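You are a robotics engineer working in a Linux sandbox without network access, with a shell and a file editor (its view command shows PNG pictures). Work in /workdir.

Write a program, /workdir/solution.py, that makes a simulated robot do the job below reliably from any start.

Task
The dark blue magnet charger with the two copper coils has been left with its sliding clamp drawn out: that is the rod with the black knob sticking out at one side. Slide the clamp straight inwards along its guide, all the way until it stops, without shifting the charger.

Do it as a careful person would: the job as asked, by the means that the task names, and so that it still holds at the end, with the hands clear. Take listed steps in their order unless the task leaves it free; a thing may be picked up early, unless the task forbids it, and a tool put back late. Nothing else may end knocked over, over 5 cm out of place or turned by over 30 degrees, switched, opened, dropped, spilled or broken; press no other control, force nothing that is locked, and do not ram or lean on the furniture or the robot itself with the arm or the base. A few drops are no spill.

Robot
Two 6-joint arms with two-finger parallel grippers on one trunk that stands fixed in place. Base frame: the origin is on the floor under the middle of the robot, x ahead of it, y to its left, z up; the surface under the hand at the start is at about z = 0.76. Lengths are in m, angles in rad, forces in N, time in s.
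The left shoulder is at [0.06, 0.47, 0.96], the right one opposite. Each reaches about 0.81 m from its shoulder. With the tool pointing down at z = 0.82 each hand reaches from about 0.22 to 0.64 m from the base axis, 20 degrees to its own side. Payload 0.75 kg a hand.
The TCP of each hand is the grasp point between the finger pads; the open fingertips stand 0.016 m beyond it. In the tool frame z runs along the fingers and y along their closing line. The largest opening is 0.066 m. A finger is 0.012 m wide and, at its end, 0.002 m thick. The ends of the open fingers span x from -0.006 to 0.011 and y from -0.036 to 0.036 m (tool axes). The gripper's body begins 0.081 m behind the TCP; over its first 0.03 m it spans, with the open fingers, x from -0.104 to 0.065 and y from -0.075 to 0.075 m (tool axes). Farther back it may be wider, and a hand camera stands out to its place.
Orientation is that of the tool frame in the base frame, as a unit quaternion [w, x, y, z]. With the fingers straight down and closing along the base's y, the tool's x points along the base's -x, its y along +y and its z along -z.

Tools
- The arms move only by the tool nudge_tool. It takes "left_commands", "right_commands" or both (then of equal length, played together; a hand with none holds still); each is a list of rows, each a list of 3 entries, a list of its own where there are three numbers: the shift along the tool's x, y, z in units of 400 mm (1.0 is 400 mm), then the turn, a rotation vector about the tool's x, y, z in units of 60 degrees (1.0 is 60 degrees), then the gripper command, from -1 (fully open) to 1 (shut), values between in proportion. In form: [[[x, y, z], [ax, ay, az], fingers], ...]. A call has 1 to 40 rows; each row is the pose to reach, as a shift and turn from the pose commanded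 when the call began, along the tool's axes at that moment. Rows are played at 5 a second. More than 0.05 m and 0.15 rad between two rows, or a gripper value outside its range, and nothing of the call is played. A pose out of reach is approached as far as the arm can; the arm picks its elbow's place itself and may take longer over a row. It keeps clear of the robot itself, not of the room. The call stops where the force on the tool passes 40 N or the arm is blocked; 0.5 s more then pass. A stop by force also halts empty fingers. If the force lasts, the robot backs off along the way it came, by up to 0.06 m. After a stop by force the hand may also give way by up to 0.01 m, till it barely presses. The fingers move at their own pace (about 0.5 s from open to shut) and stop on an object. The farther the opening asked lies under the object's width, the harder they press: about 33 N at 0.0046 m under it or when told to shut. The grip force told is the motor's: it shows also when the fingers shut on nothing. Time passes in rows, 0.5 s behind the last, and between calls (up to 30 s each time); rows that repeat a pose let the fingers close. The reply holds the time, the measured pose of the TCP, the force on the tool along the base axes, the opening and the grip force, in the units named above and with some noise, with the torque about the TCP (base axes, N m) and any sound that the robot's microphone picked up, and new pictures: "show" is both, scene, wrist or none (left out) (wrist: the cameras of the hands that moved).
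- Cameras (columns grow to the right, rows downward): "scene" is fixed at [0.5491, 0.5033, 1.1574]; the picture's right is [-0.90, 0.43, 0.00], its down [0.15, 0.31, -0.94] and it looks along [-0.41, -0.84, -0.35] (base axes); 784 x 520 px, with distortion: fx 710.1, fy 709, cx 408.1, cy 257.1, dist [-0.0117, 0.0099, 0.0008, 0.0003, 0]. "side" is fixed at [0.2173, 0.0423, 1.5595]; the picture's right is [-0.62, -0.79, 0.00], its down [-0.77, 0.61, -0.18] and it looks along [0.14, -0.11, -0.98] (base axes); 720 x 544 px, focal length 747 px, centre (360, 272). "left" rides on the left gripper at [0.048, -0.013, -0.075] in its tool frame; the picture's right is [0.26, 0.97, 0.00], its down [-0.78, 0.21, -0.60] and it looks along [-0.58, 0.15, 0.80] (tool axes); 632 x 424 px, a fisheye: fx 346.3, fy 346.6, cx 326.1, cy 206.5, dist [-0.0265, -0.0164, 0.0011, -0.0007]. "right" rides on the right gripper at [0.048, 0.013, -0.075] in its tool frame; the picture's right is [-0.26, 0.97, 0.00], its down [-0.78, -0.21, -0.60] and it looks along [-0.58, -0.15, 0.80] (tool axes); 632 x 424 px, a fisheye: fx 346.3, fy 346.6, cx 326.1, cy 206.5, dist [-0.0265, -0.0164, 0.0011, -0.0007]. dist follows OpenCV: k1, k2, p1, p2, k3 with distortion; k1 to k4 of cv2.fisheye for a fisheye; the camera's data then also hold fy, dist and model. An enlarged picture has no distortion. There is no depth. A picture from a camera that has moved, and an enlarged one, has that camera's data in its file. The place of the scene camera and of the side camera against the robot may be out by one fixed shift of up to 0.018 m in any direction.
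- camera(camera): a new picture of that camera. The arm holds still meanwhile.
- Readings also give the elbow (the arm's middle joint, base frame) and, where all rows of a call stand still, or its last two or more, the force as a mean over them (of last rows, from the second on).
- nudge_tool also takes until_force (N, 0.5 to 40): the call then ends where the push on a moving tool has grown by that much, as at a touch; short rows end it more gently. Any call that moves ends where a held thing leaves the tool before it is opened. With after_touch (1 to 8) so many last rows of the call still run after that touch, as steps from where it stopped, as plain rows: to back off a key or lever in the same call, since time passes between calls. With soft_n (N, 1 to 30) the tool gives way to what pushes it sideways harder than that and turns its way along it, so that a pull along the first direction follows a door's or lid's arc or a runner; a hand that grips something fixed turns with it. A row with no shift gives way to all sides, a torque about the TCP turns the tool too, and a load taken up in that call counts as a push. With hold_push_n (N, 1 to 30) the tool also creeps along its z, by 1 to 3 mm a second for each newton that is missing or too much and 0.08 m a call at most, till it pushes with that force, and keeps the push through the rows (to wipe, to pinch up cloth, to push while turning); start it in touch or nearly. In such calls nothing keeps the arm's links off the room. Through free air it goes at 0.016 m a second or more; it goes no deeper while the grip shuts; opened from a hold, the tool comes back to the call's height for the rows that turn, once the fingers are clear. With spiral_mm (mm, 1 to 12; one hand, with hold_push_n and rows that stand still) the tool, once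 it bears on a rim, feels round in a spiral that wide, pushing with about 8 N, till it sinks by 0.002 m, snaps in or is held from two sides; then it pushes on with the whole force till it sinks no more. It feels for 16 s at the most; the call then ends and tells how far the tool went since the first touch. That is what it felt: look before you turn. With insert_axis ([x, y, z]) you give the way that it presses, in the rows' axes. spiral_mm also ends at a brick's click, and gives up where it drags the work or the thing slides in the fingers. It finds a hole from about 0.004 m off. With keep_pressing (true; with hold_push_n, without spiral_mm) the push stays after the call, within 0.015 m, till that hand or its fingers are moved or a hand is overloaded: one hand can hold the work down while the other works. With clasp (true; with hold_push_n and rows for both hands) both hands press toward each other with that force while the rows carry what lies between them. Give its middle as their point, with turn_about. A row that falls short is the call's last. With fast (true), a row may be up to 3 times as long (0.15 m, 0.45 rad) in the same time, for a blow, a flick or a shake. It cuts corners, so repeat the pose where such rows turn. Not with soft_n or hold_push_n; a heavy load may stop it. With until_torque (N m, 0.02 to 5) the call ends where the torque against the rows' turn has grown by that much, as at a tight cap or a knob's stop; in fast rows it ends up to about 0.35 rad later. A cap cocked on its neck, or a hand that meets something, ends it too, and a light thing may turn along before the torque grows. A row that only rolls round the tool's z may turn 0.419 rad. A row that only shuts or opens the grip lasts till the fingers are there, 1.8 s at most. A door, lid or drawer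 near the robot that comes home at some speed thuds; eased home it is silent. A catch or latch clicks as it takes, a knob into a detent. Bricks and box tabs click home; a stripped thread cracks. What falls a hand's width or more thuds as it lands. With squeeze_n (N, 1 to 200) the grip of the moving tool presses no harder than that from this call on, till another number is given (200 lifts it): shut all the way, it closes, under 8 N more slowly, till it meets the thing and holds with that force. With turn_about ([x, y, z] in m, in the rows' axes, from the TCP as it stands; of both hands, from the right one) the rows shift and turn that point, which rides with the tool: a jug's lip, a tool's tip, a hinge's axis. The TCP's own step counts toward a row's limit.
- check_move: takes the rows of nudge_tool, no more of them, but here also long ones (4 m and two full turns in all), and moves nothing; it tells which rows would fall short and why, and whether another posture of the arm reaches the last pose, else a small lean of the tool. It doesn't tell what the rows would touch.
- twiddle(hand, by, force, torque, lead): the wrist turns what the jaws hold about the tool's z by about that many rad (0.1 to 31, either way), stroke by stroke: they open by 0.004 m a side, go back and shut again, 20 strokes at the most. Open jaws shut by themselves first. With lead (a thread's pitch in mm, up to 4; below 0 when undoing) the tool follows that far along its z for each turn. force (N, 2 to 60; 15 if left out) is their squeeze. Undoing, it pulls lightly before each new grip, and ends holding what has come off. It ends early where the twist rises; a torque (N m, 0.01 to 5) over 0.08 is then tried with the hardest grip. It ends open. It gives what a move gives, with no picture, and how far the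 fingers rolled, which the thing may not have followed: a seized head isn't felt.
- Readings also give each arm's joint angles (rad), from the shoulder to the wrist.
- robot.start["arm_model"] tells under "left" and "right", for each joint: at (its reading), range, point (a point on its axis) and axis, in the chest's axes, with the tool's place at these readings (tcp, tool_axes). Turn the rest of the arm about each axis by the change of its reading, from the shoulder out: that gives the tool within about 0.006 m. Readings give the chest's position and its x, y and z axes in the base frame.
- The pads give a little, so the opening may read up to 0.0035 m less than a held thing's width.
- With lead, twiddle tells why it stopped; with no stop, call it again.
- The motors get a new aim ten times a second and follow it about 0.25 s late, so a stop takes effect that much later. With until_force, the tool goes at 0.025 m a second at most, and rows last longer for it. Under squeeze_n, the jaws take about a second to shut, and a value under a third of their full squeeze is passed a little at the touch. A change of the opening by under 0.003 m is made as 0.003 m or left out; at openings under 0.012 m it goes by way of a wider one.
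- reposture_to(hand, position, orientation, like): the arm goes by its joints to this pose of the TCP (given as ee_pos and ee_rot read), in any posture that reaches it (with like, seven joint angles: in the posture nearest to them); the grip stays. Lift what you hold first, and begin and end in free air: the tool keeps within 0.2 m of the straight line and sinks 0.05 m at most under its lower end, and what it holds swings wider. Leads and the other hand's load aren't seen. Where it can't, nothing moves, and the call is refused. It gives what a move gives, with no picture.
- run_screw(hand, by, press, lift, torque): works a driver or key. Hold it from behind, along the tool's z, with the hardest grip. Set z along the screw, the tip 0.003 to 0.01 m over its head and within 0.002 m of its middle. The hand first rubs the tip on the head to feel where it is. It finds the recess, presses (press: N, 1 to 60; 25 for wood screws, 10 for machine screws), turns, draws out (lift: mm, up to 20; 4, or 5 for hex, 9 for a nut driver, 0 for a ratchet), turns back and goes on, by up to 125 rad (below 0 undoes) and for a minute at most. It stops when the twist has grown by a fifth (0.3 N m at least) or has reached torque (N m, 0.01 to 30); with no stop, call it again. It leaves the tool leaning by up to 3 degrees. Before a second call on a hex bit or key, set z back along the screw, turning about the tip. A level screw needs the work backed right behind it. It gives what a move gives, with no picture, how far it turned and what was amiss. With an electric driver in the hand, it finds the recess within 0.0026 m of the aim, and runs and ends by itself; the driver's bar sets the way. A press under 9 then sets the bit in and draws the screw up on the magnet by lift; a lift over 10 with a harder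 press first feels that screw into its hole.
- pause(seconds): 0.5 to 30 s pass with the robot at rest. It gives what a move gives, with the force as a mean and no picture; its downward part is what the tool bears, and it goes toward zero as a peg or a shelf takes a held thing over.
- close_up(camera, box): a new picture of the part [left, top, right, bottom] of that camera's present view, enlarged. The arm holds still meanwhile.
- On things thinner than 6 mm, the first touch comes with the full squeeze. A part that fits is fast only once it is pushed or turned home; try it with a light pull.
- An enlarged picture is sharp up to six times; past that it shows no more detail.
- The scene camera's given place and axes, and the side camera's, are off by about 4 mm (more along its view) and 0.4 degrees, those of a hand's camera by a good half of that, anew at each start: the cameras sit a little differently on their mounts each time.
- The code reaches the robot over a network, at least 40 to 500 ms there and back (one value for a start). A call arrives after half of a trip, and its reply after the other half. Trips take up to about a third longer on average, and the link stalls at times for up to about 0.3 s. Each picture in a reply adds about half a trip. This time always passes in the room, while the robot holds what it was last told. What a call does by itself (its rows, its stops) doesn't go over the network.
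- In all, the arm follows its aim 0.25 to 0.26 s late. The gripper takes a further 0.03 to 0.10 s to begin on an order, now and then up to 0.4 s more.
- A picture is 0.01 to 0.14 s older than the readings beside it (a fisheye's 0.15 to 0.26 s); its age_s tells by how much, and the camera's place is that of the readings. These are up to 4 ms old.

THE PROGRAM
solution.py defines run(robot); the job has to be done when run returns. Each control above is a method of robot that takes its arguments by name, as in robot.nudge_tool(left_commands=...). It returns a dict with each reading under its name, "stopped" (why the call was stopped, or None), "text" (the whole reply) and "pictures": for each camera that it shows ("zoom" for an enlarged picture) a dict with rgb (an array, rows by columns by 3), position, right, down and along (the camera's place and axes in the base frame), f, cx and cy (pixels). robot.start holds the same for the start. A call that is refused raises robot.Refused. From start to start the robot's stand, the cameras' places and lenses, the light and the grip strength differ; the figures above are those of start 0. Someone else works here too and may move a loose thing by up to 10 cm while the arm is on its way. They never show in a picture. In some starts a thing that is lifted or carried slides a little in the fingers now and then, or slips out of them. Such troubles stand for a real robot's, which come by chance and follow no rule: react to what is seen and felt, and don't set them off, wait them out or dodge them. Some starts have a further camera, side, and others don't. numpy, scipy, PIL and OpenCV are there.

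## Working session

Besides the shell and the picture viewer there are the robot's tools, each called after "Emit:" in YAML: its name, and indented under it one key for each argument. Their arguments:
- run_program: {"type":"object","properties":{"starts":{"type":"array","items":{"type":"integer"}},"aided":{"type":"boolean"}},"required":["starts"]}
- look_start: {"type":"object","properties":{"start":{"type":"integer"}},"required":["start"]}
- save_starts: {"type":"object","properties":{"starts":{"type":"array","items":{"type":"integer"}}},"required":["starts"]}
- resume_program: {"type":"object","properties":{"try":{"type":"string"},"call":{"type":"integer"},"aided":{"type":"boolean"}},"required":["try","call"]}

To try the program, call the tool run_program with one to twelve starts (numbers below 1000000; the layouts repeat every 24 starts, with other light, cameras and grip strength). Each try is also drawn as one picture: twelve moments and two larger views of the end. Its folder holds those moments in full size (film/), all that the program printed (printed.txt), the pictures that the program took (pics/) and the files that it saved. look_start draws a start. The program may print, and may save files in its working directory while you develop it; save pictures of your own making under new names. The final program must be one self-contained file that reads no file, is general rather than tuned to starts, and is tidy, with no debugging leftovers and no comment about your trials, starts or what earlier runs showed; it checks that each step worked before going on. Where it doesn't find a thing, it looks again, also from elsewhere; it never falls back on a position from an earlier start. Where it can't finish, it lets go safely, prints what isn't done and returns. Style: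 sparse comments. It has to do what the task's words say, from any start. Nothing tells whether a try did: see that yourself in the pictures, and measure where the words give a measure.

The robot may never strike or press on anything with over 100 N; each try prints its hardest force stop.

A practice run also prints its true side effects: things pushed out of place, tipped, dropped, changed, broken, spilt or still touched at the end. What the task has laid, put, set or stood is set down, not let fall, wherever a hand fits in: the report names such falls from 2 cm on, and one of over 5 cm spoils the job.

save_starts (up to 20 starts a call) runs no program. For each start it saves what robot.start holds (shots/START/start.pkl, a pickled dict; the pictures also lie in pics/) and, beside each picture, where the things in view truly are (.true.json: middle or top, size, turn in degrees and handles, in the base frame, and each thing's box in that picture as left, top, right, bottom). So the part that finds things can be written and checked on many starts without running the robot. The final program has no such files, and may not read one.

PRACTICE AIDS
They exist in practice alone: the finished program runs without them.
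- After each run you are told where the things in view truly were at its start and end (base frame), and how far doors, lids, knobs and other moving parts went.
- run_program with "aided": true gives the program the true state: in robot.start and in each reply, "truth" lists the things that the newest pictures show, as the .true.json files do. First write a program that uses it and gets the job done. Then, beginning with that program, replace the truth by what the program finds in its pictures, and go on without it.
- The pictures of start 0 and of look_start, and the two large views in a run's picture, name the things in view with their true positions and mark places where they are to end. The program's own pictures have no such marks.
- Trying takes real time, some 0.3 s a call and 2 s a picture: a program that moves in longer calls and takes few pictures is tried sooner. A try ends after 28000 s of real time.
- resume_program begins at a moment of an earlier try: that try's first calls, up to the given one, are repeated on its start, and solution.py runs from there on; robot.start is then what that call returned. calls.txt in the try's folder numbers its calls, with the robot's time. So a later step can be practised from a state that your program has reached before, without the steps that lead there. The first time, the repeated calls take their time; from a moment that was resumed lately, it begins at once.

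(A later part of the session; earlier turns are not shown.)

View /workdir/runs/013_start120/film.png

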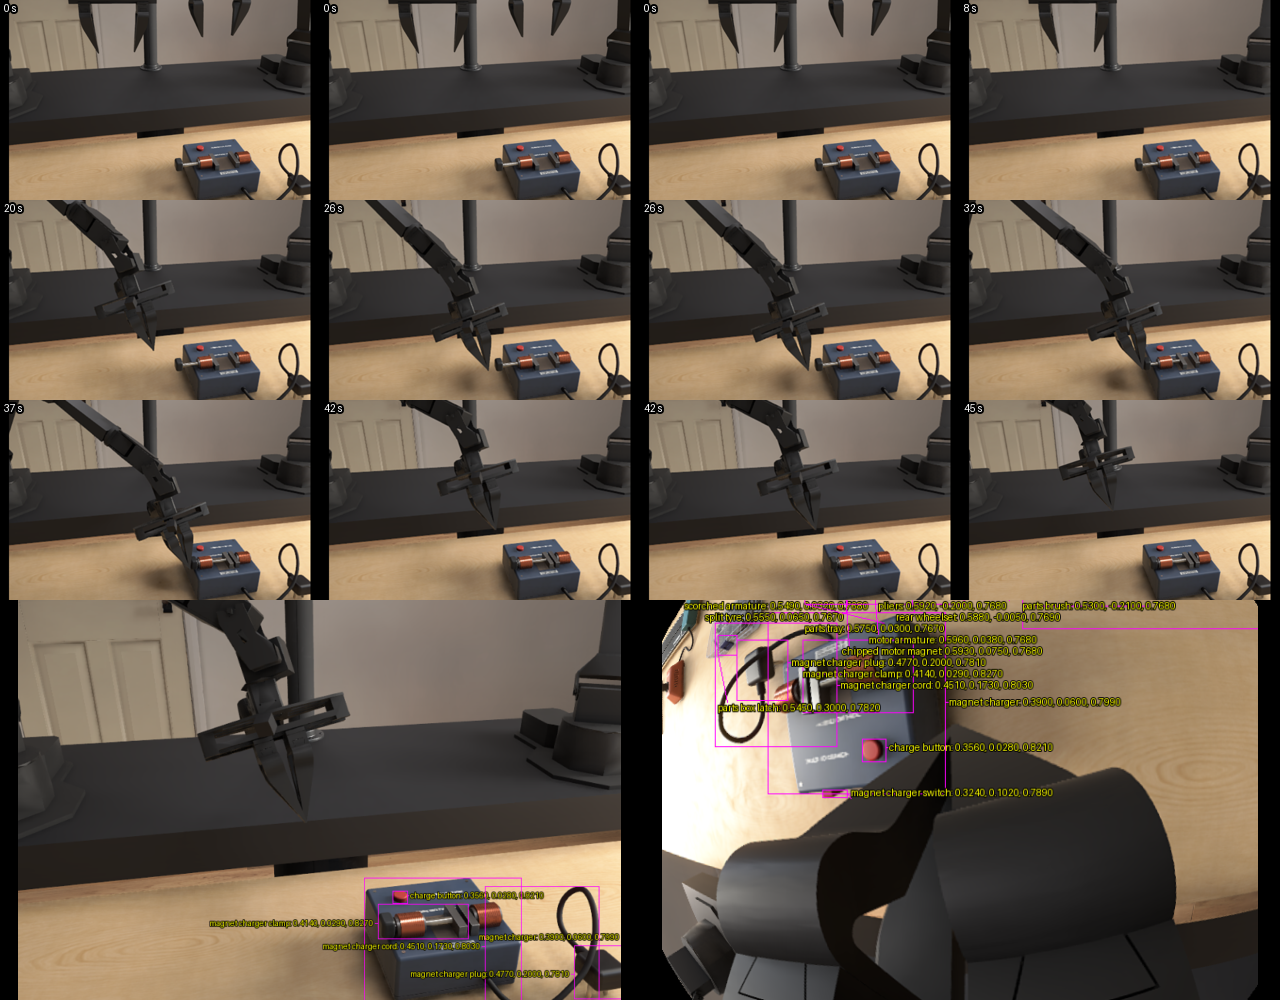

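View /workdir/runs/013_start127/film.png

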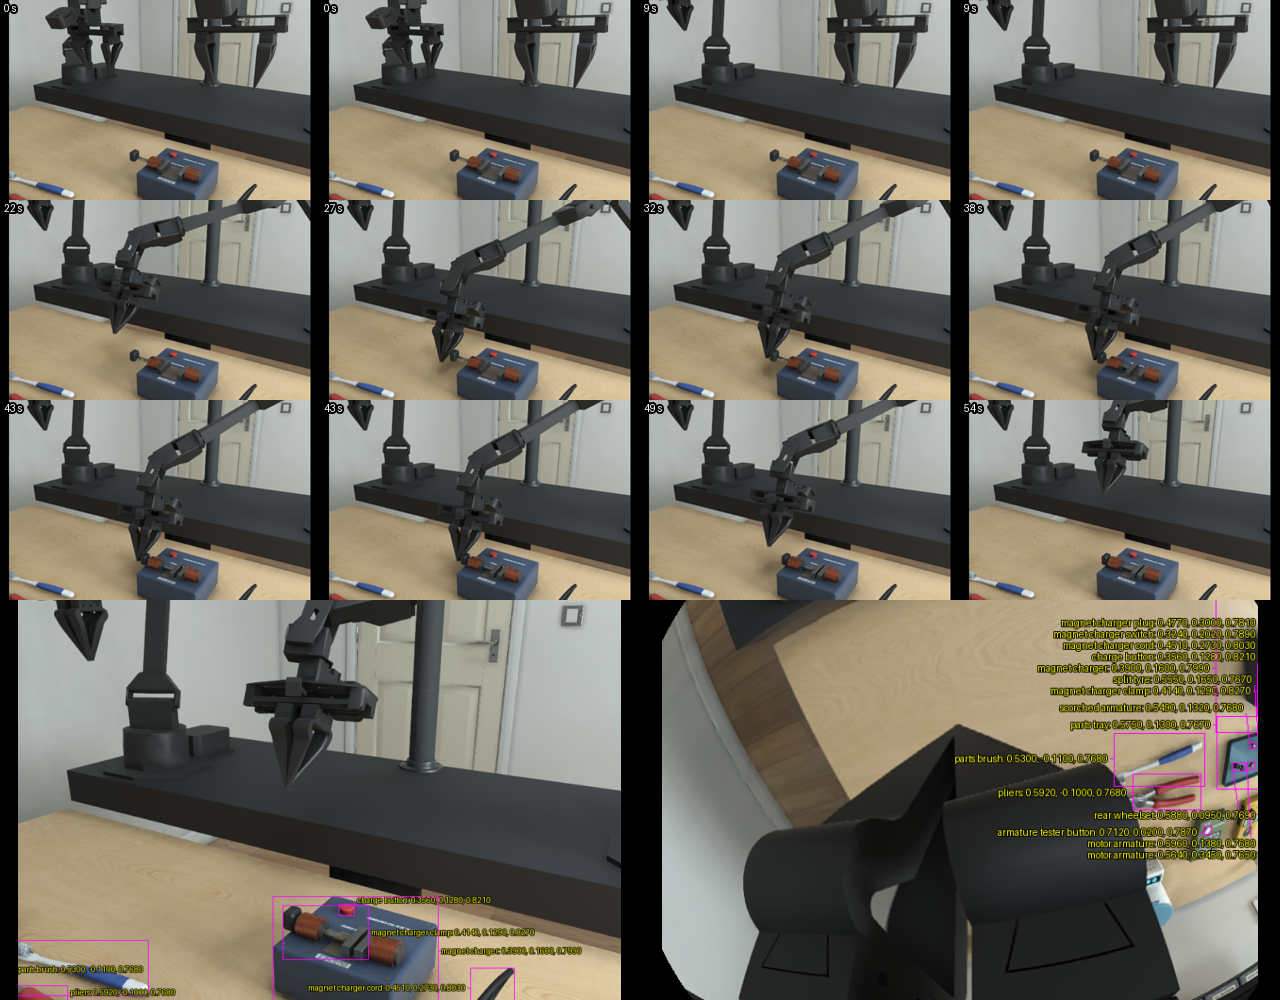

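Emit:
run_program:
  starts: [2412,7213,12014,24015,48016,96017,120018,240019,360020,480021,720022,960023]

```text
start 2412: the program ran to its end; ended at 57 s after 35 calls; force stops 0; side effects: none; picture: runs/014_start2412/film.png
truly, at the start (base frame, m): magnet charger clamp middle [0.414, 0.099, 0.827], slid to 0.0 (shut 0.03, open 0.0); charge button middle [0.356, 0.128, 0.821], slid to -0.0 (shut 0.0, open 0.003); magnet charger switch middle [0.324, 0.202, 0.789], turned to 8.0 degrees (shut 8.0, open -8.0); magnet charger middle [0.39, 0.16, 0.799], turned -90.0 degrees; magnet charger cord middle [0.45, 0.274, 0.803]; magnet charger plug middle [0.477, 0.3, 0.781], turned -90.0 degrees; parts brush middle [0.53, -0.11, 0.768], turned -82.0 degrees; split tyre middle [0.555, 0.165, 0.767], turned -90.0 degrees; scorched armature middle [0.549, 0.132, 0.768], turned -98.0 degrees; parts tray middle [0.575, 0.13, 0.767], turned -90.0 degrees; chipped motor magnet middle [0.593, 0.175, 0.768], turned -90.0 degrees; pliers middle [0.592, -0.1, 0.768], turned -96.0 degrees; motor armature middle [0.596, 0.138, 0.768], turned -70.0 degrees; parts box latch middle [0.545, 0.4, 0.782], turned to 13.0 degrees (shut 0.0, open 110.0); rear wheelset middle [0.588, 0.095, 0.769], turned -115.0 degrees; brush holder middle [0.588, 0.345, 0.769], turned -90.0 degrees
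truly, at the end (base frame, m): magnet charger clamp middle [0.414, 0.129, 0.827], slid to 0.03 (shut 0.03, open 0.0); charge button middle [0.356, 0.128, 0.821], slid to -0.0 (shut 0.0, open 0.003); magnet charger middle [0.39, 0.16, 0.799], turned -90.0 degrees; magnet charger switch middle [0.324, 0.202, 0.789], turned to 8.0 degrees (shut 8.0, open -8.0); parts brush middle [0.53, -0.11, 0.768], turned -82.0 degrees; scorched armature middle [0.549, 0.132, 0.768], turned -98.0 degrees; pliers middle [0.592, -0.1, 0.768], turned -96.0 degrees; rear wheelset middle [0.588, 0.095, 0.769], turned -115.0 degrees; parts tray middle [0.575, 0.13, 0.767], turned -90.0 degrees; split tyre middle [0.555, 0.165, 0.767], turned -90.0 degrees; magnet charger cord middle [0.45, 0.274, 0.803]; motor armature middle [0.596, 0.138, 0.768], turned -70.0 degrees; chipped motor magnet middle [0.593, 0.175, 0.768], turned -90.0 degrees; magnet charger plug middle [0.477, 0.3, 0.781], turned -90.0 degrees; sponge middle [0.55, -0.29, 0.776]; armature tester button middle [0.712, 0.02, 0.787], slid to -0.0 (shut 0.0, open 0.003)
truly, parts that move: magnet charger clamp slides from 30 (shut) to 0 (open) mm: 0 at the start, 0 to 30 on the way, 30 at the end; charge button slides from 0 (shut) to 3 (open) mm: -0 at the start, -0 to -0 on the way, -0 at the end; magnet charger switch turns from 8 (shut) to -8 (open) degrees: 8 at the start, 8 to 8 on the way, 8 at the end; parts box latch turns from 0 (shut) to 110 (open) degrees: 13 at the start, 13 to 13 on the way, 13 at the end; parts box lid turns from 0 (shut) to 172 (open) degrees: 6.8 at the start, 6.8 to 6.8 on the way, 6.8 at the end; armature tester button slides from 0 (shut) to 3 (open) mm: -0 at the start, -0 to -0 on the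 way, -0 at the end; gauss meter button slides from 0 (shut) to 3 (open) mm: -0 at the start, -0 to -0 on the way, -0 at the end
Done: the clamp is in at its stop, the charger has stayed and the hands are clear.

start 7213: the program ran to its end; ended at 51 s after 34 calls; force stops 0; side effects: none; picture: runs/014_start7213/film.png
truly, at the start (base frame, m): magnet charger clamp middle [0.414, 0.049, 0.827], slid to 0.0 (shut 0.03, open 0.0); magnet charger cord middle [0.45, 0.224, 0.803]; magnet charger plug middle [0.477, 0.25, 0.781], turned -90.0 degrees; charge button middle [0.356, 0.078, 0.821], slid to -0.0 (shut 0.0, open 0.003); magnet charger middle [0.39, 0.11, 0.799], turned -90.0 degrees; magnet charger switch middle [0.324, 0.152, 0.789], turned to 8.0 degrees (shut 8.0, open -8.0); parts brush middle [0.53, -0.16, 0.768], turned -82.0 degrees; split tyre middle [0.555, 0.115, 0.767], turned -90.0 degrees; motor armature middle [0.566, 0.305, 0.774], turned -152.0 degrees; parts box latch middle [0.545, 0.35, 0.782], turned to 13.0 degrees (shut 0.0, open 110.0); motor armature middle [0.564, 0.295, 0.765], turned 165.0 degrees; motor armature middle [0.56, 0.303, 0.765], turned -165.0 degrees; pliers middle [0.592, -0.15, 0.768], turned -96.0 degrees; scorched armature middle [0.549, 0.082, 0.768], turned -98.0 degrees; brush holder middle [0.588, 0.295, 0.769], turned -90.0 degrees; parts box lid middle [0.581, 0.348, 0.786], turned to 6.8 degrees (shut 0.0, open 172.0)
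truly, at the end (base frame, m): magnet charger clamp middle [0.414, 0.079, 0.827], slid to 0.03 (shut 0.03, open 0.0); charge button middle [0.356, 0.078, 0.821], slid to -0.0 (shut 0.0, open 0.003); magnet charger middle [0.39, 0.11, 0.799], turned -90.0 degrees; magnet charger switch middle [0.324, 0.152, 0.789], turned to 8.0 degrees (shut 8.0, open -8.0); parts brush middle [0.53, -0.16, 0.768], turned -82.0 degrees; scorched armature middle [0.549, 0.082, 0.768], turned -98.0 degrees; rear wheelset middle [0.588, 0.045, 0.769], turned -115.0 degrees; split tyre middle [0.555, 0.115, 0.767], turned -90.0 degrees; parts tray middle [0.575, 0.08, 0.767], turned -90.0 degrees; magnet charger cord middle [0.45, 0.224, 0.803]; pliers middle [0.592, -0.15, 0.768], turned -96.0 degrees; motor armature middle [0.596, 0.088, 0.768], turned -70.0 degrees; chipped motor magnet middle [0.593, 0.125, 0.768], turned -90.0 degrees; magnet charger plug middle [0.477, 0.25, 0.781], turned -90.0 degrees; sponge middle [0.55, -0.34, 0.776]; parts box latch middle [0.545, 0.35, 0.782], turned to 13.0 degrees (shut 0.0, open 110.0)
truly, parts that move: magnet charger clamp slides from 30 (shut) to 0 (open) mm: 0 at the start, 0 to 30 on the way, 30 at the end; charge button slides from 0 (shut) to 3 (open) mm: -0 at the start, -0 to -0 on the way, -0 at the end; magnet charger switch turns from 8 (shut) to -8 (open) degrees: 8 at the start, 8 to 8 on the way, 8 at the end; parts box latch turns from 0 (shut) to 110 (open) degrees: 13 at the start, 13 to 13 on the way, 13 at the end; parts box lid turns from 0 (shut) to 172 (open) degrees: 6.8 at the start, 6.8 to 6.8 on the way, 6.8 at the end; armature tester button slides from 0 (shut) to 3 (open) mm: -0 at the start, -0 to -0 on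 the way, -0 at the end; gauss meter button slides from 0 (shut) to 3 (open) mm: -0 at the start, -0 to -0 on the way, -0 at the end
Done: the clamp is in at its stop, the charger has stayed and the hands are clear.

start 12014: the program ran to its end; ended at 49 s after 32 calls; force stops 0; side effects: none; picture: runs/014_start12014/film.png
truly, at the start (base frame, m): magnet charger clamp middle [0.414, 0.099, 0.827], slid to 0.0 (shut 0.03, open 0.0); magnet charger cord middle [0.45, 0.274, 0.803]; magnet charger plug middle [0.477, 0.3, 0.781], turned -90.0 degrees; magnet charger middle [0.39, 0.16, 0.799], turned -90.0 degrees; magnet charger switch middle [0.324, 0.202, 0.789], turned to 8.0 degrees (shut 8.0, open -8.0); charge button middle [0.356, 0.128, 0.821], slid to -0.0 (shut 0.0, open 0.003); parts box latch middle [0.545, 0.4, 0.782], turned to 13.0 degrees (shut 0.0, open 110.0); motor armature middle [0.566, 0.355, 0.774], turned -152.0 degrees; box divider middle [0.564, 0.363, 0.771], turned -90.0 degrees; motor armature middle [0.564, 0.345, 0.765], turned 165.0 degrees; motor armature middle [0.56, 0.353, 0.765], turned -165.0 degrees; motor magnet middle [0.566, 0.371, 0.772], turned -96.0 degrees; motor magnet middle [0.556, 0.368, 0.765], turned -143.0 degrees; motor magnet middle [0.562, 0.378, 0.772], turned 174.0 degrees; motor magnet middle [0.57, 0.369, 0.772], turned 84.0 degrees; motor magnet middle [0.554, 0.377, 0.765], turned -106.0 degrees
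truly, at the end (base frame, m): magnet charger clamp middle [0.414, 0.129, 0.827], slid to 0.03 (shut 0.03, open 0.0); charge button middle [0.356, 0.128, 0.821], slid to -0.0 (shut 0.0, open 0.003); magnet charger middle [0.39, 0.16, 0.799], turned -90.0 degrees; magnet charger switch middle [0.324, 0.202, 0.789], turned to 8.0 degrees (shut 8.0, open -8.0); magnet charger cord middle [0.45, 0.274, 0.803]; scorched armature middle [0.549, 0.132, 0.768], turned -98.0 degrees; split tyre middle [0.555, 0.165, 0.767], turned -90.0 degrees; rear wheelset middle [0.588, 0.095, 0.769], turned -115.0 degrees; parts tray middle [0.575, 0.13, 0.767], turned -90.0 degrees; parts brush middle [0.53, -0.11, 0.768], turned -82.0 degrees; motor armature middle [0.596, 0.138, 0.768], turned -70.0 degrees; magnet charger plug middle [0.477, 0.3, 0.781], turned -90.0 degrees; chipped motor magnet middle [0.593, 0.175, 0.768], turned -90.0 degrees; pliers middle [0.592, -0.1, 0.768], turned -96.0 degrees; armature tester button middle [0.712, 0.02, 0.787], slid to -0.0 (shut 0.0, open 0.003); motor armature middle [0.564, 0.345, 0.765], turned 165.0 degrees
truly, parts that move: magnet charger clamp slides from 30 (shut) to 0 (open) mm: 0 at the start, 0 to 30 on the way, 30 at the end; magnet charger switch turns from 8 (shut) to -8 (open) degrees: 8 at the start, 8 to 8 on the way, 8 at the end; charge button slides from 0 (shut) to 3 (open) mm: -0 at the start, -0 to -0 on the way, -0 at the end; parts box latch turns from 0 (shut) to 110 (open) degrees: 13 at the start, 13 to 13 on the way, 13 at the end; armature tester button slides from 0 (shut) to 3 (open) mm: -0 at the start, -0 to -0 on the way, -0 at the end; gauss meter button slides from 0 (shut) to 3 (open) mm: -0 at the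 start, -0 to -0 on the way, -0 at the end
Done: the clamp is in at its stop, the charger has stayed and the hands are clear.

start 24015: the program ran to its end; ended at 57 s after 34 calls; force stops 0; side effects: none; picture: runs/014_start24015/film.png
truly, at the start (base frame, m): magnet charger clamp middle [0.414, 0.049, 0.827], slid to 0.0 (shut 0.03, open 0.0); magnet charger cord middle [0.451, 0.223, 0.803]; charge button middle [0.356, 0.078, 0.821], slid to -0.0 (shut 0.0, open 0.003); magnet charger switch middle [0.324, 0.152, 0.789], turned to 8.0 degrees (shut 8.0, open -8.0); magnet charger middle [0.39, 0.11, 0.799], turned -90.0 degrees; magnet charger plug middle [0.477, 0.25, 0.781], turned -90.0 degrees; split tyre middle [0.555, 0.115, 0.767], turned -90.0 degrees; parts box latch middle [0.545, 0.35, 0.782], turned to 13.0 degrees (shut 0.0, open 110.0); scorched armature middle [0.549, 0.082, 0.768], turned -98.0 degrees; motor armature middle [0.566, 0.305, 0.774], turned -152.0 degrees; parts brush middle [0.53, -0.16, 0.768], turned -82.0 degrees; brush holder middle [0.588, 0.295, 0.769], turned -90.0 degrees; chipped motor magnet middle [0.593, 0.125, 0.768], turned -90.0 degrees; parts box lid middle [0.581, 0.348, 0.786], turned to 6.8 degrees (shut 0.0, open 172.0); parts tray middle [0.575, 0.08, 0.767], turned -90.0 degrees; body clip middle [0.602, 0.301, 0.769], turned -90.0 degrees
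truly, at the end (base frame, m): magnet charger clamp middle [0.414, 0.079, 0.827], slid to 0.03 (shut 0.03, open 0.0); charge button middle [0.356, 0.078, 0.821], slid to -0.0 (shut 0.0, open 0.003); magnet charger middle [0.39, 0.11, 0.799], turned -90.0 degrees; magnet charger switch middle [0.324, 0.152, 0.789], turned to 8.0 degrees (shut 8.0, open -8.0); parts brush middle [0.53, -0.16, 0.768], turned -82.0 degrees; scorched armature middle [0.549, 0.082, 0.768], turned -98.0 degrees; rear wheelset middle [0.588, 0.045, 0.769], turned -115.0 degrees; split tyre middle [0.555, 0.115, 0.767], turned -90.0 degrees; parts tray middle [0.575, 0.08, 0.767], turned -90.0 degrees; pliers middle [0.592, -0.15, 0.768], turned -96.0 degrees; magnet charger cord middle [0.451, 0.223, 0.803]; motor armature middle [0.596, 0.088, 0.768], turned -70.0 degrees; chipped motor magnet middle [0.593, 0.125, 0.768], turned -90.0 degrees; magnet charger plug middle [0.477, 0.25, 0.781], turned -90.0 degrees; armature tester button middle [0.712, -0.03, 0.787], slid to -0.0 (shut 0.0, open 0.003); parts box latch middle [0.545, 0.35, 0.782], turned to 13.0 degrees (shut 0.0, open 110.0)
truly, parts that move: magnet charger clamp slides from 30 (shut) to 0 (open) mm: 0 at the start, 0 to 30 on the way, 30 at the end; charge button slides from 0 (shut) to 3 (open) mm: -0 at the start, -0 to -0 on the way, -0 at the end; magnet charger switch turns from 8 (shut) to -8 (open) degrees: 8 at the start, 8 to 8 on the way, 8 at the end; parts box latch turns from 0 (shut) to 110 (open) degrees: 13 at the start, 13 to 13 on the way, 13 at the end; parts box lid turns from 0 (shut) to 172 (open) degrees: 6.8 at the start, 6.8 to 6.8 on the way, 6.8 at the end; armature tester button slides from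 0 (shut) to 3 (open) mm: -0 at the start, -0 to -0 on the way, -0 at the end; gauss meter button slides from 0 (shut) to 3 (open) mm: -0 at the start, -0 to -0 on the way, -0 at the end
Done: the clamp is in at its stop, the charger has stayed and the hands are clear.

start 48016: the program ran to its end; ended at 55 s after 35 calls; force stops 0; side effects: none; picture: runs/014_start48016/film.png
truly, at the start (base frame, m): magnet charger clamp middle [0.414, 0.099, 0.827], slid to 0.0 (shut 0.03, open 0.0); magnet charger cord middle [0.45, 0.274, 0.803]; magnet charger plug middle [0.477, 0.3, 0.781], turned -90.0 degrees; magnet charger middle [0.39, 0.16, 0.799], turned -90.0 degrees; charge button middle [0.356, 0.128, 0.821], slid to -0.0 (shut 0.0, open 0.003); magnet charger switch middle [0.324, 0.202, 0.789], turned to 8.0 degrees (shut 8.0, open -8.0); motor armature middle [0.566, 0.355, 0.774], turned -152.0 degrees; parts box latch middle [0.545, 0.4, 0.782], turned to 13.0 degrees (shut 0.0, open 110.0); motor armature middle [0.564, 0.345, 0.765], turned 165.0 degrees; motor armature middle [0.56, 0.353, 0.765], turned -165.0 degrees; motor magnet middle [0.566, 0.371, 0.772], turned -96.0 degrees; motor magnet middle [0.562, 0.378, 0.772], turned 174.0 degrees; motor armature middle [0.574, 0.349, 0.769], turned -101.0 degrees; motor magnet middle [0.554, 0.377, 0.765], turned -106.0 degrees; brush holder middle [0.588, 0.345, 0.769], turned -90.0 degrees; motor magnet middle [0.561, 0.375, 0.763], turned -31.0 degrees
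truly, at the end (base frame, m): magnet charger clamp middle [0.414, 0.129, 0.827], slid to 0.03 (shut 0.03, open 0.0); charge button middle [0.356, 0.128, 0.821], slid to -0.0 (shut 0.0, open 0.003); magnet charger middle [0.39, 0.16, 0.799], turned -90.0 degrees; parts brush middle [0.53, -0.11, 0.768], turned -82.0 degrees; magnet charger switch middle [0.324, 0.202, 0.789], turned to 8.0 degrees (shut 8.0, open -8.0); scorched armature middle [0.549, 0.132, 0.768], turned -98.0 degrees; pliers middle [0.592, -0.1, 0.768], turned -96.0 degrees; rear wheelset middle [0.588, 0.095, 0.769], turned -115.0 degrees; parts tray middle [0.575, 0.13, 0.767], turned -90.0 degrees; split tyre middle [0.555, 0.165, 0.767], turned -90.0 degrees; motor armature middle [0.596, 0.138, 0.768], turned -70.0 degrees; magnet charger cord middle [0.45, 0.274, 0.803]; chipped motor magnet middle [0.593, 0.175, 0.768], turned -90.0 degrees; magnet charger plug middle [0.477, 0.3, 0.781], turned -90.0 degrees; sponge middle [0.55, -0.29, 0.776]; armature tester button middle [0.712, 0.02, 0.787], slid to -0.0 (shut 0.0, open 0.003)
truly, parts that move: magnet charger clamp slides from 30 (shut) to 0 (open) mm: 0 at the start, 0 to 30 on the way, 30 at the end; charge button slides from 0 (shut) to 3 (open) mm: -0 at the start, -0 to -0 on the way, -0 at the end; magnet charger switch turns from 8 (shut) to -8 (open) degrees: 8 at the start, 8 to 8 on the way, 8 at the end; parts box latch turns from 0 (shut) to 110 (open) degrees: 13 at the start, 13 to 13 on the way, 13 at the end; armature tester button slides from 0 (shut) to 3 (open) mm: -0 at the start, -0 to -0 on the way, -0 at the end; gauss meter button slides from 0 (shut) to 3 (open) mm: -0 at the start, -0 to -0 on the way,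 -0 at the end; parts box lid turns from 0 (shut) to 172 (open) degrees: 6.8 at the start, 6.8 to 6.8 on the way, 6.8 at the end
Done: the clamp is in at its stop, the charger has stayed and the hands are clear.

start 96017: the program ran to its end; ended at 50 s after 32 calls; force stops 0; side effects: none; picture: runs/014_start96017/film.png
truly, at the start (base frame, m): magnet charger clamp middle [0.414, 0.049, 0.827], slid to 0.0 (shut 0.03, open 0.0); charge button middle [0.356, 0.078, 0.821], slid to -0.0 (shut 0.0, open 0.003); magnet charger switch middle [0.324, 0.152, 0.789], turned to 8.0 degrees (shut 8.0, open -8.0); magnet charger middle [0.39, 0.11, 0.799], turned -90.0 degrees; magnet charger cord middle [0.451, 0.223, 0.803]; magnet charger plug middle [0.477, 0.25, 0.781], turned -90.0 degrees; scorched armature middle [0.549, 0.082, 0.768], turned -98.0 degrees; split tyre middle [0.555, 0.115, 0.767], turned -90.0 degrees; parts tray middle [0.575, 0.08, 0.767], turned -90.0 degrees; chipped motor magnet middle [0.593, 0.125, 0.768], turned -90.0 degrees; motor armature middle [0.596, 0.088, 0.768], turned -70.0 degrees; rear wheelset middle [0.588, 0.045, 0.769], turned -115.0 degrees; parts brush middle [0.53, -0.16, 0.768], turned -82.0 degrees; motor armature middle [0.564, 0.295, 0.765], turned 165.0 degrees; motor armature middle [0.566, 0.305, 0.774], turned -152.0 degrees; motor armature middle [0.56, 0.303, 0.765], turned -165.0 degrees
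truly, at the end (base frame, m): magnet charger clamp middle [0.414, 0.079, 0.827], slid to 0.03 (shut 0.03, open 0.0); charge button middle [0.356, 0.078, 0.821], slid to -0.0 (shut 0.0, open 0.003); magnet charger middle [0.39, 0.11, 0.799], turned -90.0 degrees; magnet charger switch middle [0.324, 0.152, 0.789], turned to 8.0 degrees (shut 8.0, open -8.0); parts brush middle [0.53, -0.16, 0.768], turned -82.0 degrees; scorched armature middle [0.549, 0.082, 0.768], turned -98.0 degrees; rear wheelset middle [0.588, 0.045, 0.769], turned -115.0 degrees; split tyre middle [0.555, 0.115, 0.767], turned -90.0 degrees; parts tray middle [0.575, 0.08, 0.767], turned -90.0 degrees; pliers middle [0.592, -0.15, 0.768], turned -96.0 degrees; magnet charger cord middle [0.451, 0.223, 0.803]; motor armature middle [0.596, 0.088, 0.768], turned -70.0 degrees; chipped motor magnet middle [0.593, 0.125, 0.768], turned -90.0 degrees; magnet charger plug middle [0.477, 0.25, 0.781], turned -90.0 degrees; armature tester button middle [0.712, -0.03, 0.787], slid to -0.0 (shut 0.0, open 0.003); sponge middle [0.55, -0.34, 0.776]
truly, parts that move: magnet charger clamp slides from 30 (shut) to 0 (open) mm: 0 at the start, 0 to 30 on the way, 30 at the end; charge button slides from 0 (shut) to 3 (open) mm: -0 at the start, -0 to -0 on the way, -0 at the end; magnet charger switch turns from 8 (shut) to -8 (open) degrees: 8 at the start, 8 to 8 on the way, 8 at the end; parts box latch turns from 0 (shut) to 110 (open) degrees: 13 at the start, 13 to 13 on the way, 13 at the end; parts box lid turns from 0 (shut) to 172 (open) degrees: 6.8 at the start, 6.8 to 6.8 on the way, 6.8 at the end; armature tester button slides from 0 (shut) to 3 (open) mm: -0 at the start, -0 to -0 on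 the way, -0 at the end; gauss meter button slides from 0 (shut) to 3 (open) mm: -0 at the start, -0 to -0 on the way, -0 at the end
Done: the clamp is in at its stop, the charger has stayed and the hands are clear.

start 120018: the program ran to its end; ended at 49 s after 32 calls; force stops 0; side effects: none; picture: runs/014_start120018/film.png
truly, at the start (base frame, m): magnet charger clamp middle [0.414, 0.049, 0.827], slid to 0.0 (shut 0.03, open 0.0); parts brush middle [0.53, -0.16, 0.768], turned -82.0 degrees; magnet charger cord middle [0.451, 0.223, 0.803]; charge button middle [0.356, 0.078, 0.821], slid to -0.0 (shut 0.0, open 0.003); magnet charger switch middle [0.324, 0.152, 0.789], turned to 8.0 degrees (shut 8.0, open -8.0); pliers middle [0.592, -0.15, 0.768], turned -96.0 degrees; magnet charger middle [0.39, 0.11, 0.799], turned -90.0 degrees; sponge middle [0.55, -0.34, 0.776]; magnet charger plug middle [0.477, 0.25, 0.781], turned -90.0 degrees; rear wheelset middle [0.588, 0.045, 0.769], turned -115.0 degrees; parts box latch middle [0.545, 0.35, 0.782], turned to 13.0 degrees (shut 0.0, open 110.0); scorched armature middle [0.549, 0.082, 0.768], turned -98.0 degrees; split tyre middle [0.555, 0.115, 0.767], turned -90.0 degrees; parts box lid middle [0.581, 0.348, 0.786], turned to 6.8 degrees (shut 0.0, open 172.0); parts tray middle [0.575, 0.08, 0.767], turned -90.0 degrees; brush holder middle [0.588, 0.295, 0.769], turned -90.0 degrees
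truly, at the end (base frame, m): magnet charger clamp middle [0.414, 0.079, 0.827], slid to 0.03 (shut 0.03, open 0.0); charge button middle [0.356, 0.078, 0.821], slid to -0.0 (shut 0.0, open 0.003); magnet charger middle [0.39, 0.11, 0.799], turned -90.0 degrees; magnet charger switch middle [0.324, 0.152, 0.789], turned to 8.0 degrees (shut 8.0, open -8.0); parts brush middle [0.53, -0.16, 0.768], turned -82.0 degrees; scorched armature middle [0.549, 0.082, 0.768], turned -98.0 degrees; pliers middle [0.592, -0.15, 0.768], turned -96.0 degrees; rear wheelset middle [0.588, 0.045, 0.769], turned -115.0 degrees; parts tray middle [0.575, 0.08, 0.767], turned -90.0 degrees; split tyre middle [0.555, 0.115, 0.767], turned -90.0 degrees; motor armature middle [0.596, 0.088, 0.768], turned -70.0 degrees; magnet charger cord middle [0.451, 0.223, 0.803]; chipped motor magnet middle [0.593, 0.125, 0.768], turned -90.0 degrees; magnet charger plug middle [0.477, 0.25, 0.781], turned -90.0 degrees; sponge middle [0.55, -0.34, 0.776]; armature tester button middle [0.712, -0.03, 0.787], slid to -0.0 (shut 0.0, open 0.003)
truly, parts that move: magnet charger clamp slides from 30 (shut) to 0 (open) mm: 0 at the start, 0 to 30 on the way, 30 at the end; charge button slides from 0 (shut) to 3 (open) mm: -0 at the start, -0 to -0 on the way, -0 at the end; magnet charger switch turns from 8 (shut) to -8 (open) degrees: 8 at the start, 8 to 8 on the way, 8 at the end; parts box latch turns from 0 (shut) to 110 (open) degrees: 13 at the start, 13 to 13 on the way, 13 at the end; parts box lid turns from 0 (shut) to 172 (open) degrees: 6.8 at the start, 6.8 to 6.8 on the way, 6.8 at the end; armature tester button slides from 0 (shut) to 3 (open) mm: -0 at the start, -0 to -0 on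 the way, -0 at the end; gauss meter button slides from 0 (shut) to 3 (open) mm: -0 at the start, -0 to -0 on the way, -0 at the end
Done: the clamp is in at its stop, the charger has stayed and the hands are clear.

start 240019: the program ran to its end; ended at 58 s after 34 calls; force stops 0; side effects: none; picture: runs/014_start240019/film.png
truly, at the start (base frame, m): magnet charger clamp middle [0.414, 0.049, 0.827], slid to 0.0 (shut 0.03, open 0.0); charge button middle [0.356, 0.078, 0.821], slid to -0.0 (shut 0.0, open 0.003); magnet charger cord middle [0.451, 0.223, 0.803]; magnet charger middle [0.39, 0.11, 0.799], turned -90.0 degrees; magnet charger switch middle [0.324, 0.152, 0.789], turned to 8.0 degrees (shut 8.0, open -8.0); magnet charger plug middle [0.477, 0.25, 0.781], turned -90.0 degrees; split tyre middle [0.555, 0.115, 0.767], turned -90.0 degrees; scorched armature middle [0.549, 0.082, 0.768], turned -98.0 degrees; chipped motor magnet middle [0.593, 0.125, 0.768], turned -90.0 degrees; parts tray middle [0.575, 0.08, 0.767], turned -90.0 degrees; motor armature middle [0.564, 0.295, 0.765], turned 165.0 degrees; motor armature middle [0.566, 0.305, 0.774], turned -152.0 degrees; motor armature middle [0.56, 0.303, 0.765], turned -165.0 degrees; box divider middle [0.564, 0.313, 0.771], turned -90.0 degrees; motor armature middle [0.596, 0.088, 0.768], turned -70.0 degrees; parts box latch middle [0.545, 0.35, 0.782], turned to 13.0 degrees (shut 0.0, open 110.0)
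truly, at the end (base frame, m): magnet charger clamp middle [0.414, 0.079, 0.827], slid to 0.03 (shut 0.03, open 0.0); charge button middle [0.356, 0.078, 0.821], slid to -0.0 (shut 0.0, open 0.003); magnet charger middle [0.39, 0.11, 0.799], turned -90.0 degrees; magnet charger switch middle [0.324, 0.152, 0.789], turned to 8.0 degrees (shut 8.0, open -8.0); parts brush middle [0.53, -0.16, 0.768], turned -82.0 degrees; scorched armature middle [0.549, 0.082, 0.768], turned -98.0 degrees; rear wheelset middle [0.588, 0.045, 0.769], turned -115.0 degrees; magnet charger cord middle [0.451, 0.223, 0.803]; split tyre middle [0.555, 0.115, 0.767], turned -90.0 degrees; parts tray middle [0.575, 0.08, 0.767], turned -90.0 degrees; pliers middle [0.592, -0.15, 0.768], turned -96.0 degrees; motor armature middle [0.596, 0.088, 0.768], turned -70.0 degrees; chipped motor magnet middle [0.593, 0.125, 0.768], turned -90.0 degrees; magnet charger plug middle [0.477, 0.25, 0.781], turned -90.0 degrees; armature tester button middle [0.712, -0.03, 0.787], slid to -0.0 (shut 0.0, open 0.003); parts box latch middle [0.545, 0.35, 0.782], turned to 13.0 degrees (shut 0.0, open 110.0)
truly, parts that move: magnet charger clamp slides from 30 (shut) to 0 (open) mm: 0 at the start, 0 to 30 on the way, 30 at the end; charge button slides from 0 (shut) to 3 (open) mm: -0 at the start, -0 to -0 on the way, -0 at the end; magnet charger switch turns from 8 (shut) to -8 (open) degrees: 8 at the start, 8 to 8 on the way, 8 at the end; parts box latch turns from 0 (shut) to 110 (open) degrees: 13 at the start, 13 to 13 on the way, 13 at the end; armature tester button slides from 0 (shut) to 3 (open) mm: -0 at the start, -0 to -0 on the way, -0 at the end; gauss meter button slides from 0 (shut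) to 3 (open) mm: -0 at the start, -0 to -0 on the way, -0 at the end
Done: the clamp is in at its stop, the charger has stayed and the hands are clear.

start 360020: the program ran to its end; ended at 50 s after 34 calls; force stops 0; side effects: none; picture: runs/014_start360020/film.png
truly, at the start (base frame, m): magnet charger clamp middle [0.414, 0.049, 0.827], slid to 0.0 (shut 0.03, open 0.0); charge button middle [0.356, 0.078, 0.821], slid to -0.0 (shut 0.0, open 0.003); magnet charger switch middle [0.324, 0.152, 0.789], turned to 8.0 degrees (shut 8.0, open -8.0); magnet charger middle [0.39, 0.11, 0.799], turned -90.0 degrees; magnet charger cord middle [0.451, 0.223, 0.803]; magnet charger plug middle [0.477, 0.25, 0.781], turned -90.0 degrees; scorched armature middle [0.549, 0.082, 0.768], turned -98.0 degrees; split tyre middle [0.555, 0.115, 0.767], turned -90.0 degrees; parts brush middle [0.53, -0.16, 0.768], turned -82.0 degrees; parts tray middle [0.575, 0.08, 0.767], turned -90.0 degrees; chipped motor magnet middle [0.593, 0.125, 0.768], turned -90.0 degrees; motor armature middle [0.596, 0.088, 0.768], turned -70.0 degrees; rear wheelset middle [0.588, 0.045, 0.769], turned -115.0 degrees; pliers middle [0.592, -0.15, 0.768], turned -96.0 degrees; motor armature middle [0.564, 0.295, 0.765], turned 165.0 degrees; motor armature middle [0.566, 0.305, 0.774], turned -152.0 degrees
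truly, at the end (base frame, m): magnet charger clamp middle [0.414, 0.079, 0.827], slid to 0.03 (shut 0.03, open 0.0); charge button middle [0.356, 0.078, 0.821], slid to -0.0 (shut 0.0, open 0.003); magnet charger middle [0.39, 0.11, 0.799], turned -90.0 degrees; magnet charger switch middle [0.324, 0.152, 0.789], turned to 8.0 degrees (shut 8.0, open -8.0); parts brush middle [0.53, -0.16, 0.768], turned -82.0 degrees; scorched armature middle [0.549, 0.082, 0.768], turned -98.0 degrees; rear wheelset middle [0.588, 0.045, 0.769], turned -115.0 degrees; split tyre middle [0.555, 0.115, 0.767], turned -90.0 degrees; magnet charger cord middle [0.451, 0.223, 0.803]; parts tray middle [0.575, 0.08, 0.767], turned -90.0 degrees; pliers middle [0.592, -0.15, 0.768], turned -96.0 degrees; motor armature middle [0.596, 0.088, 0.768], turned -70.0 degrees; chipped motor magnet middle [0.593, 0.125, 0.768], turned -90.0 degrees; magnet charger plug middle [0.477, 0.25, 0.781], turned -90.0 degrees; armature tester button middle [0.712, -0.03, 0.787], slid to -0.0 (shut 0.0, open 0.003); parts box latch middle [0.545, 0.35, 0.782], turned to 13.0 degrees (shut 0.0, open 110.0)
truly, parts that move: magnet charger clamp slides from 30 (shut) to 0 (open) mm: 0 at the start, 0 to 30 on the way, 30 at the end; charge button slides from 0 (shut) to 3 (open) mm: -0 at the start, -0 to -0 on the way, -0 at the end; magnet charger switch turns from 8 (shut) to -8 (open) degrees: 8 at the start, 8 to 8 on the way, 8 at the end; parts box latch turns from 0 (shut) to 110 (open) degrees: 13 at the start, 13 to 13 on the way, 13 at the end; armature tester button slides from 0 (shut) to 3 (open) mm: -0 at the start, -0 to -0 on the way, -0 at the end; gauss meter button slides from 0 (shut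) to 3 (open) mm: -0 at the start, -0 to -0 on the way, -0 at the end
Done: the clamp is in at its stop, the charger has stayed and the hands are clear.

start 480021: the program ran to its end; ended at 54 s after 32 calls; force stops 0; side effects: none; picture: runs/014_start480021/film.png
truly, at the start (base frame, m): magnet charger clamp middle [0.414, 0.049, 0.827], slid to 0.0 (shut 0.03, open 0.0); magnet charger cord middle [0.451, 0.223, 0.803]; charge button middle [0.356, 0.078, 0.821], slid to -0.0 (shut 0.0, open 0.003); magnet charger switch middle [0.324, 0.152, 0.789], turned to 8.0 degrees (shut 8.0, open -8.0); magnet charger middle [0.39, 0.11, 0.799], turned -90.0 degrees; magnet charger plug middle [0.477, 0.25, 0.781], turned -90.0 degrees; parts box latch middle [0.545, 0.35, 0.782], turned to 13.0 degrees (shut 0.0, open 110.0); split tyre middle [0.555, 0.115, 0.767], turned -90.0 degrees; scorched armature middle [0.549, 0.082, 0.768], turned -98.0 degrees; brush holder middle [0.588, 0.295, 0.769], turned -90.0 degrees; parts box lid middle [0.581, 0.348, 0.786], turned to 6.8 degrees (shut 0.0, open 172.0); parts brush middle [0.53, -0.16, 0.768], turned -82.0 degrees; chipped motor magnet middle [0.593, 0.125, 0.768], turned -90.0 degrees; slot car chassis middle [0.586, 0.335, 0.771], turned -90.0 degrees; body clip middle [0.602, 0.301, 0.769], turned -90.0 degrees; parts tray middle [0.575, 0.08, 0.767], turned -90.0 degrees
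truly, at the end (base frame, m): magnet charger clamp middle [0.414, 0.079, 0.827], slid to 0.03 (shut 0.03, open 0.0); charge button middle [0.356, 0.078, 0.821], slid to -0.0 (shut 0.0, open 0.003); magnet charger middle [0.39, 0.11, 0.799], turned -90.0 degrees; magnet charger switch middle [0.324, 0.152, 0.789], turned to 8.0 degrees (shut 8.0, open -8.0); parts brush middle [0.53, -0.16, 0.768], turned -82.0 degrees; scorched armature middle [0.549, 0.082, 0.768], turned -98.0 degrees; rear wheelset middle [0.588, 0.045, 0.769], turned -115.0 degrees; split tyre middle [0.555, 0.115, 0.767], turned -90.0 degrees; magnet charger cord middle [0.451, 0.223, 0.803]; parts tray middle [0.575, 0.08, 0.767], turned -90.0 degrees; pliers middle [0.592, -0.15, 0.768], turned -96.0 degrees; motor armature middle [0.596, 0.088, 0.768], turned -70.0 degrees; chipped motor magnet middle [0.593, 0.125, 0.768], turned -90.0 degrees; magnet charger plug middle [0.477, 0.25, 0.781], turned -90.0 degrees; parts box latch middle [0.545, 0.35, 0.782], turned to 13.0 degrees (shut 0.0, open 110.0); sponge middle [0.55, -0.34, 0.776]
truly, parts that move: magnet charger clamp slides from 30 (shut) to 0 (open) mm: 0 at the start, 0 to 30 on the way, 30 at the end; charge button slides from 0 (shut) to 3 (open) mm: -0 at the start, -0 to -0 on the way, -0 at the end; magnet charger switch turns from 8 (shut) to -8 (open) degrees: 8 at the start, 8 to 8 on the way, 8 at the end; parts box latch turns from 0 (shut) to 110 (open) degrees: 13 at the start, 13 to 13 on the way, 13 at the end; parts box lid turns from 0 (shut) to 172 (open) degrees: 6.8 at the start, 6.8 to 6.8 on the way, 6.8 at the end; gauss meter button slides from 0 (shut) to 3 (open) mm: -0 at the start, -0 to -0 on the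 way, -0 at the end
Done: the clamp is in at its stop, the charger has stayed and the hands are clear.

start 720022: the program ran to its end; ended at 49 s after 32 calls; force stops 0; side effects: none; picture: runs/014_start720022/film.png
truly, at the start (base frame, m): magnet charger clamp middle [0.414, 0.049, 0.827], slid to 0.0 (shut 0.03, open 0.0); magnet charger cord middle [0.451, 0.223, 0.803]; magnet charger plug middle [0.477, 0.25, 0.781], turned -90.0 degrees; magnet charger switch middle [0.324, 0.152, 0.789], turned to 8.0 degrees (shut 8.0, open -8.0); magnet charger middle [0.39, 0.11, 0.799], turned -90.0 degrees; charge button middle [0.356, 0.078, 0.821], slid to -0.0 (shut 0.0, open 0.003); parts box latch middle [0.545, 0.35, 0.782], turned to 13.0 degrees (shut 0.0, open 110.0); motor armature middle [0.566, 0.305, 0.774], turned -152.0 degrees; motor armature middle [0.56, 0.303, 0.765], turned -165.0 degrees; motor armature middle [0.564, 0.295, 0.765], turned 165.0 degrees; motor armature middle [0.574, 0.299, 0.769], turned -101.0 degrees; parts box lid middle [0.581, 0.348, 0.786], turned to 6.8 degrees (shut 0.0, open 172.0); brush holder middle [0.588, 0.295, 0.769], turned -90.0 degrees; gear guard middle [0.588, 0.305, 0.767], turned -90.0 degrees; slot car chassis middle [0.586, 0.335, 0.771], turned -90.0 degrees; motor bulkhead middle [0.566, 0.37, 0.766], turned -6.0 degrees
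truly, at the end (base frame, m): magnet charger clamp middle [0.414, 0.079, 0.827], slid to 0.03 (shut 0.03, open 0.0); charge button middle [0.356, 0.078, 0.821], slid to -0.0 (shut 0.0, open 0.003); magnet charger middle [0.39, 0.11, 0.799], turned -90.0 degrees; magnet charger switch middle [0.324, 0.152, 0.789], turned to 8.0 degrees (shut 8.0, open -8.0); parts brush middle [0.53, -0.16, 0.768], turned -82.0 degrees; scorched armature middle [0.549, 0.082, 0.768], turned -98.0 degrees; rear wheelset middle [0.588, 0.045, 0.769], turned -115.0 degrees; split tyre middle [0.555, 0.115, 0.767], turned -90.0 degrees; parts tray middle [0.575, 0.08, 0.767], turned -90.0 degrees; magnet charger cord middle [0.451, 0.223, 0.803]; pliers middle [0.592, -0.15, 0.768], turned -96.0 degrees; motor armature middle [0.596, 0.088, 0.768], turned -70.0 degrees; chipped motor magnet middle [0.593, 0.125, 0.768], turned -90.0 degrees; magnet charger plug middle [0.477, 0.25, 0.781], turned -90.0 degrees; armature tester button middle [0.712, -0.03, 0.787], slid to -0.0 (shut 0.0, open 0.003); sponge middle [0.55, -0.34, 0.776]
truly, parts that move: magnet charger clamp slides from 30 (shut) to 0 (open) mm: 0 at the start, 0 to 30 on the way, 30 at the end; magnet charger switch turns from 8 (shut) to -8 (open) degrees: 8 at the start, 8 to 8 on the way, 8 at the end; charge button slides from 0 (shut) to 3 (open) mm: -0 at the start, -0 to -0 on the way, -0 at the end; parts box latch turns from 0 (shut) to 110 (open) degrees: 13 at the start, 13 to 13 on the way, 13 at the end; parts box lid turns from 0 (shut) to 172 (open) degrees: 6.8 at the start, 6.8 to 6.8 on the way, 6.8 at the end; armature tester button slides from 0 (shut) to 3 (open) mm: -0 at the start, -0 to -0 on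 the way, -0 at the end; gauss meter button slides from 0 (shut) to 3 (open) mm: -0 at the start, -0 to -0 on the way, -0 at the end
Done: the clamp is in at its stop, the charger has stayed and the hands are clear.

start 960023: the program ran to its end; ended at 51 s after 32 calls; force stops 0; side effects: none; picture: runs/014_start960023/film.png
truly, at the start (base frame, m): magnet charger clamp middle [0.414, 0.049, 0.827], slid to 0.0 (shut 0.03, open 0.0); magnet charger cord middle [0.451, 0.223, 0.803]; charge button middle [0.356, 0.078, 0.821], slid to -0.0 (shut 0.0, open 0.003); magnet charger switch middle [0.324, 0.152, 0.789], turned to 8.0 degrees (shut 8.0, open -8.0); magnet charger middle [0.39, 0.11, 0.799], turned -90.0 degrees; magnet charger plug middle [0.477, 0.25, 0.781], turned -90.0 degrees; parts brush middle [0.53, -0.16, 0.768], turned -82.0 degrees; split tyre middle [0.555, 0.115, 0.767], turned -90.0 degrees; parts box latch middle [0.545, 0.35, 0.782], turned to 13.0 degrees (shut 0.0, open 110.0); scorched armature middle [0.549, 0.082, 0.768], turned -98.0 degrees; pliers middle [0.592, -0.15, 0.768], turned -96.0 degrees; parts box lid middle [0.581, 0.348, 0.786], turned to 6.8 degrees (shut 0.0, open 172.0); chipped motor magnet middle [0.593, 0.125, 0.768], turned -90.0 degrees; parts tray middle [0.575, 0.08, 0.767], turned -90.0 degrees; slot car chassis middle [0.586, 0.335, 0.771], turned -90.0 degrees; body clip middle [0.602, 0.301, 0.769], turned -90.0 degrees
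truly, at the end (base frame, m): magnet charger clamp middle [0.414, 0.079, 0.827], slid to 0.03 (shut 0.03, open 0.0); charge button middle [0.356, 0.078, 0.821], slid to -0.0 (shut 0.0, open 0.003); magnet charger middle [0.39, 0.11, 0.799], turned -90.0 degrees; magnet charger switch middle [0.324, 0.152, 0.789], turned to 8.0 degrees (shut 8.0, open -8.0); parts brush middle [0.53, -0.16, 0.768], turned -82.0 degrees; scorched armature middle [0.549, 0.082, 0.768], turned -98.0 degrees; rear wheelset middle [0.588, 0.045, 0.769], turned -115.0 degrees; magnet charger cord middle [0.451, 0.223, 0.803]; split tyre middle [0.555, 0.115, 0.767], turned -90.0 degrees; parts tray middle [0.575, 0.08, 0.767], turned -90.0 degrees; pliers middle [0.592, -0.15, 0.768], turned -96.0 degrees; motor armature middle [0.596, 0.088, 0.768], turned -70.0 degrees; chipped motor magnet middle [0.593, 0.125, 0.768], turned -90.0 degrees; magnet charger plug middle [0.477, 0.25, 0.781], turned -90.0 degrees; armature tester button middle [0.712, -0.03, 0.787], slid to -0.0 (shut 0.0, open 0.003); parts box latch middle [0.545, 0.35, 0.782], turned to 13.0 degrees (shut 0.0, open 110.0)
truly, parts that move: magnet charger clamp slides from 30 (shut) to 0 (open) mm: 0 at the start, 0 to 30 on the way, 30 at the end; charge button slides from 0 (shut) to 3 (open) mm: -0 at the start, -0 to -0 on the way, -0 at the end; magnet charger switch turns from 8 (shut) to -8 (open) degrees: 8 at the start, 8 to 8 on the way, 8 at the end; parts box latch turns from 0 (shut) to 110 (open) degrees: 13 at the start, 13 to 13 on the way, 13 at the end; parts box lid turns from 0 (shut) to 172 (open) degrees: 6.8 at the start, 6.8 to 6.8 on the way, 6.8 at the end; armature tester button slides from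 0 (shut) to 3 (open) mm: -0 at the start, -0 to -0 on the way, -0 at the end; gauss meter button slides from 0 (shut) to 3 (open) mm: -0 at the start, -0 to -0 on the way, -0 at the end
Done: the clamp is in at its stop, the charger has stayed and the hands are clear.
```

```bash
cd /workdir && for s in 2412 48016; do echo == $s; cut -c1-110 runs/014_start$s/calls.txt; done; md5sum solution.py dev/final_v1.py; grep -nE "open\(|truth|pickle|debug|start [0-9]" solution.py
```

```text
== 2412
1 0.1 s camera
2 10.2 s nudge_tool
3 12.9 s reposture_to
4 14.3 s nudge_tool
5 14.3 s camera
6 23.3 s nudge_tool
7 23.4 s camera
8 25.7 s nudge_tool
9 25.7 s camera
10 27.6 s nudge_tool
11 27.7 s camera
12 29.7 s nudge_tool
13 29.8 s camera
14 31.9 s nudge_tool
15 31.9 s camera
16 34.1 s nudge_tool
17 34.2 s camera
18 36.3 s nudge_tool
19 36.4 s camera
20 38.4 s nudge_tool
21 38.5 s camera
22 40.3 s nudge_tool
23 40.4 s camera
24 42.0 s nudge_tool
25 42.1 s camera
26 43.5 s nudge_tool
27 43.6 s camera
28 45.0 s nudge_tool
29 45.1 s camera
30 47.2 s nudge_tool
31 48.8 s nudge_tool
32 53.1 s nudge_tool
33 55.6 s reposture_to
34 56.6 s nudge_tool
35 56.6 s camera
== 48016
1 0.1 s camera
2 10.1 s nudge_tool
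3 12.7 s reposture_to
4 14.0 s nudge_tool
5 14.1 s camera
6 22.4 s nudge_tool
7 22.5 s camera
8 24.9 s nudge_tool
9 25.0 s camera
10 26.8 s nudge_tool
11 26.8 s camera
12 28.9 s nudge_tool
13 29.0 s camera
14 31.1 s nudge_tool
15 31.1 s camera
16 33.2 s nudge_tool
17 33.2 s camera
18 35.3 s nudge_tool
19 35.4 s camera
20 37.1 s nudge_tool
21 37.2 s camera
22 38.8 s nudge_tool
23 38.8 s camera
24 40.4 s nudge_tool
25 40.5 s camera
26 41.9 s nudge_tool
27 42.0 s camera
28 43.5 s nudge_tool
29 43.6 s camera
30 45.7 s nudge_tool
31 47.2 s nudge_tool
32 51.6 s nudge_tool
33 54.2 s reposture_to
34 55.2 s nudge_tool
35 55.2 s camera
fc04d63c1988d6c0afc0522339a3e5fb  solution.py
fc04d63c1988d6c0afc0522339a3e5fb  dev/final_v1.py
```

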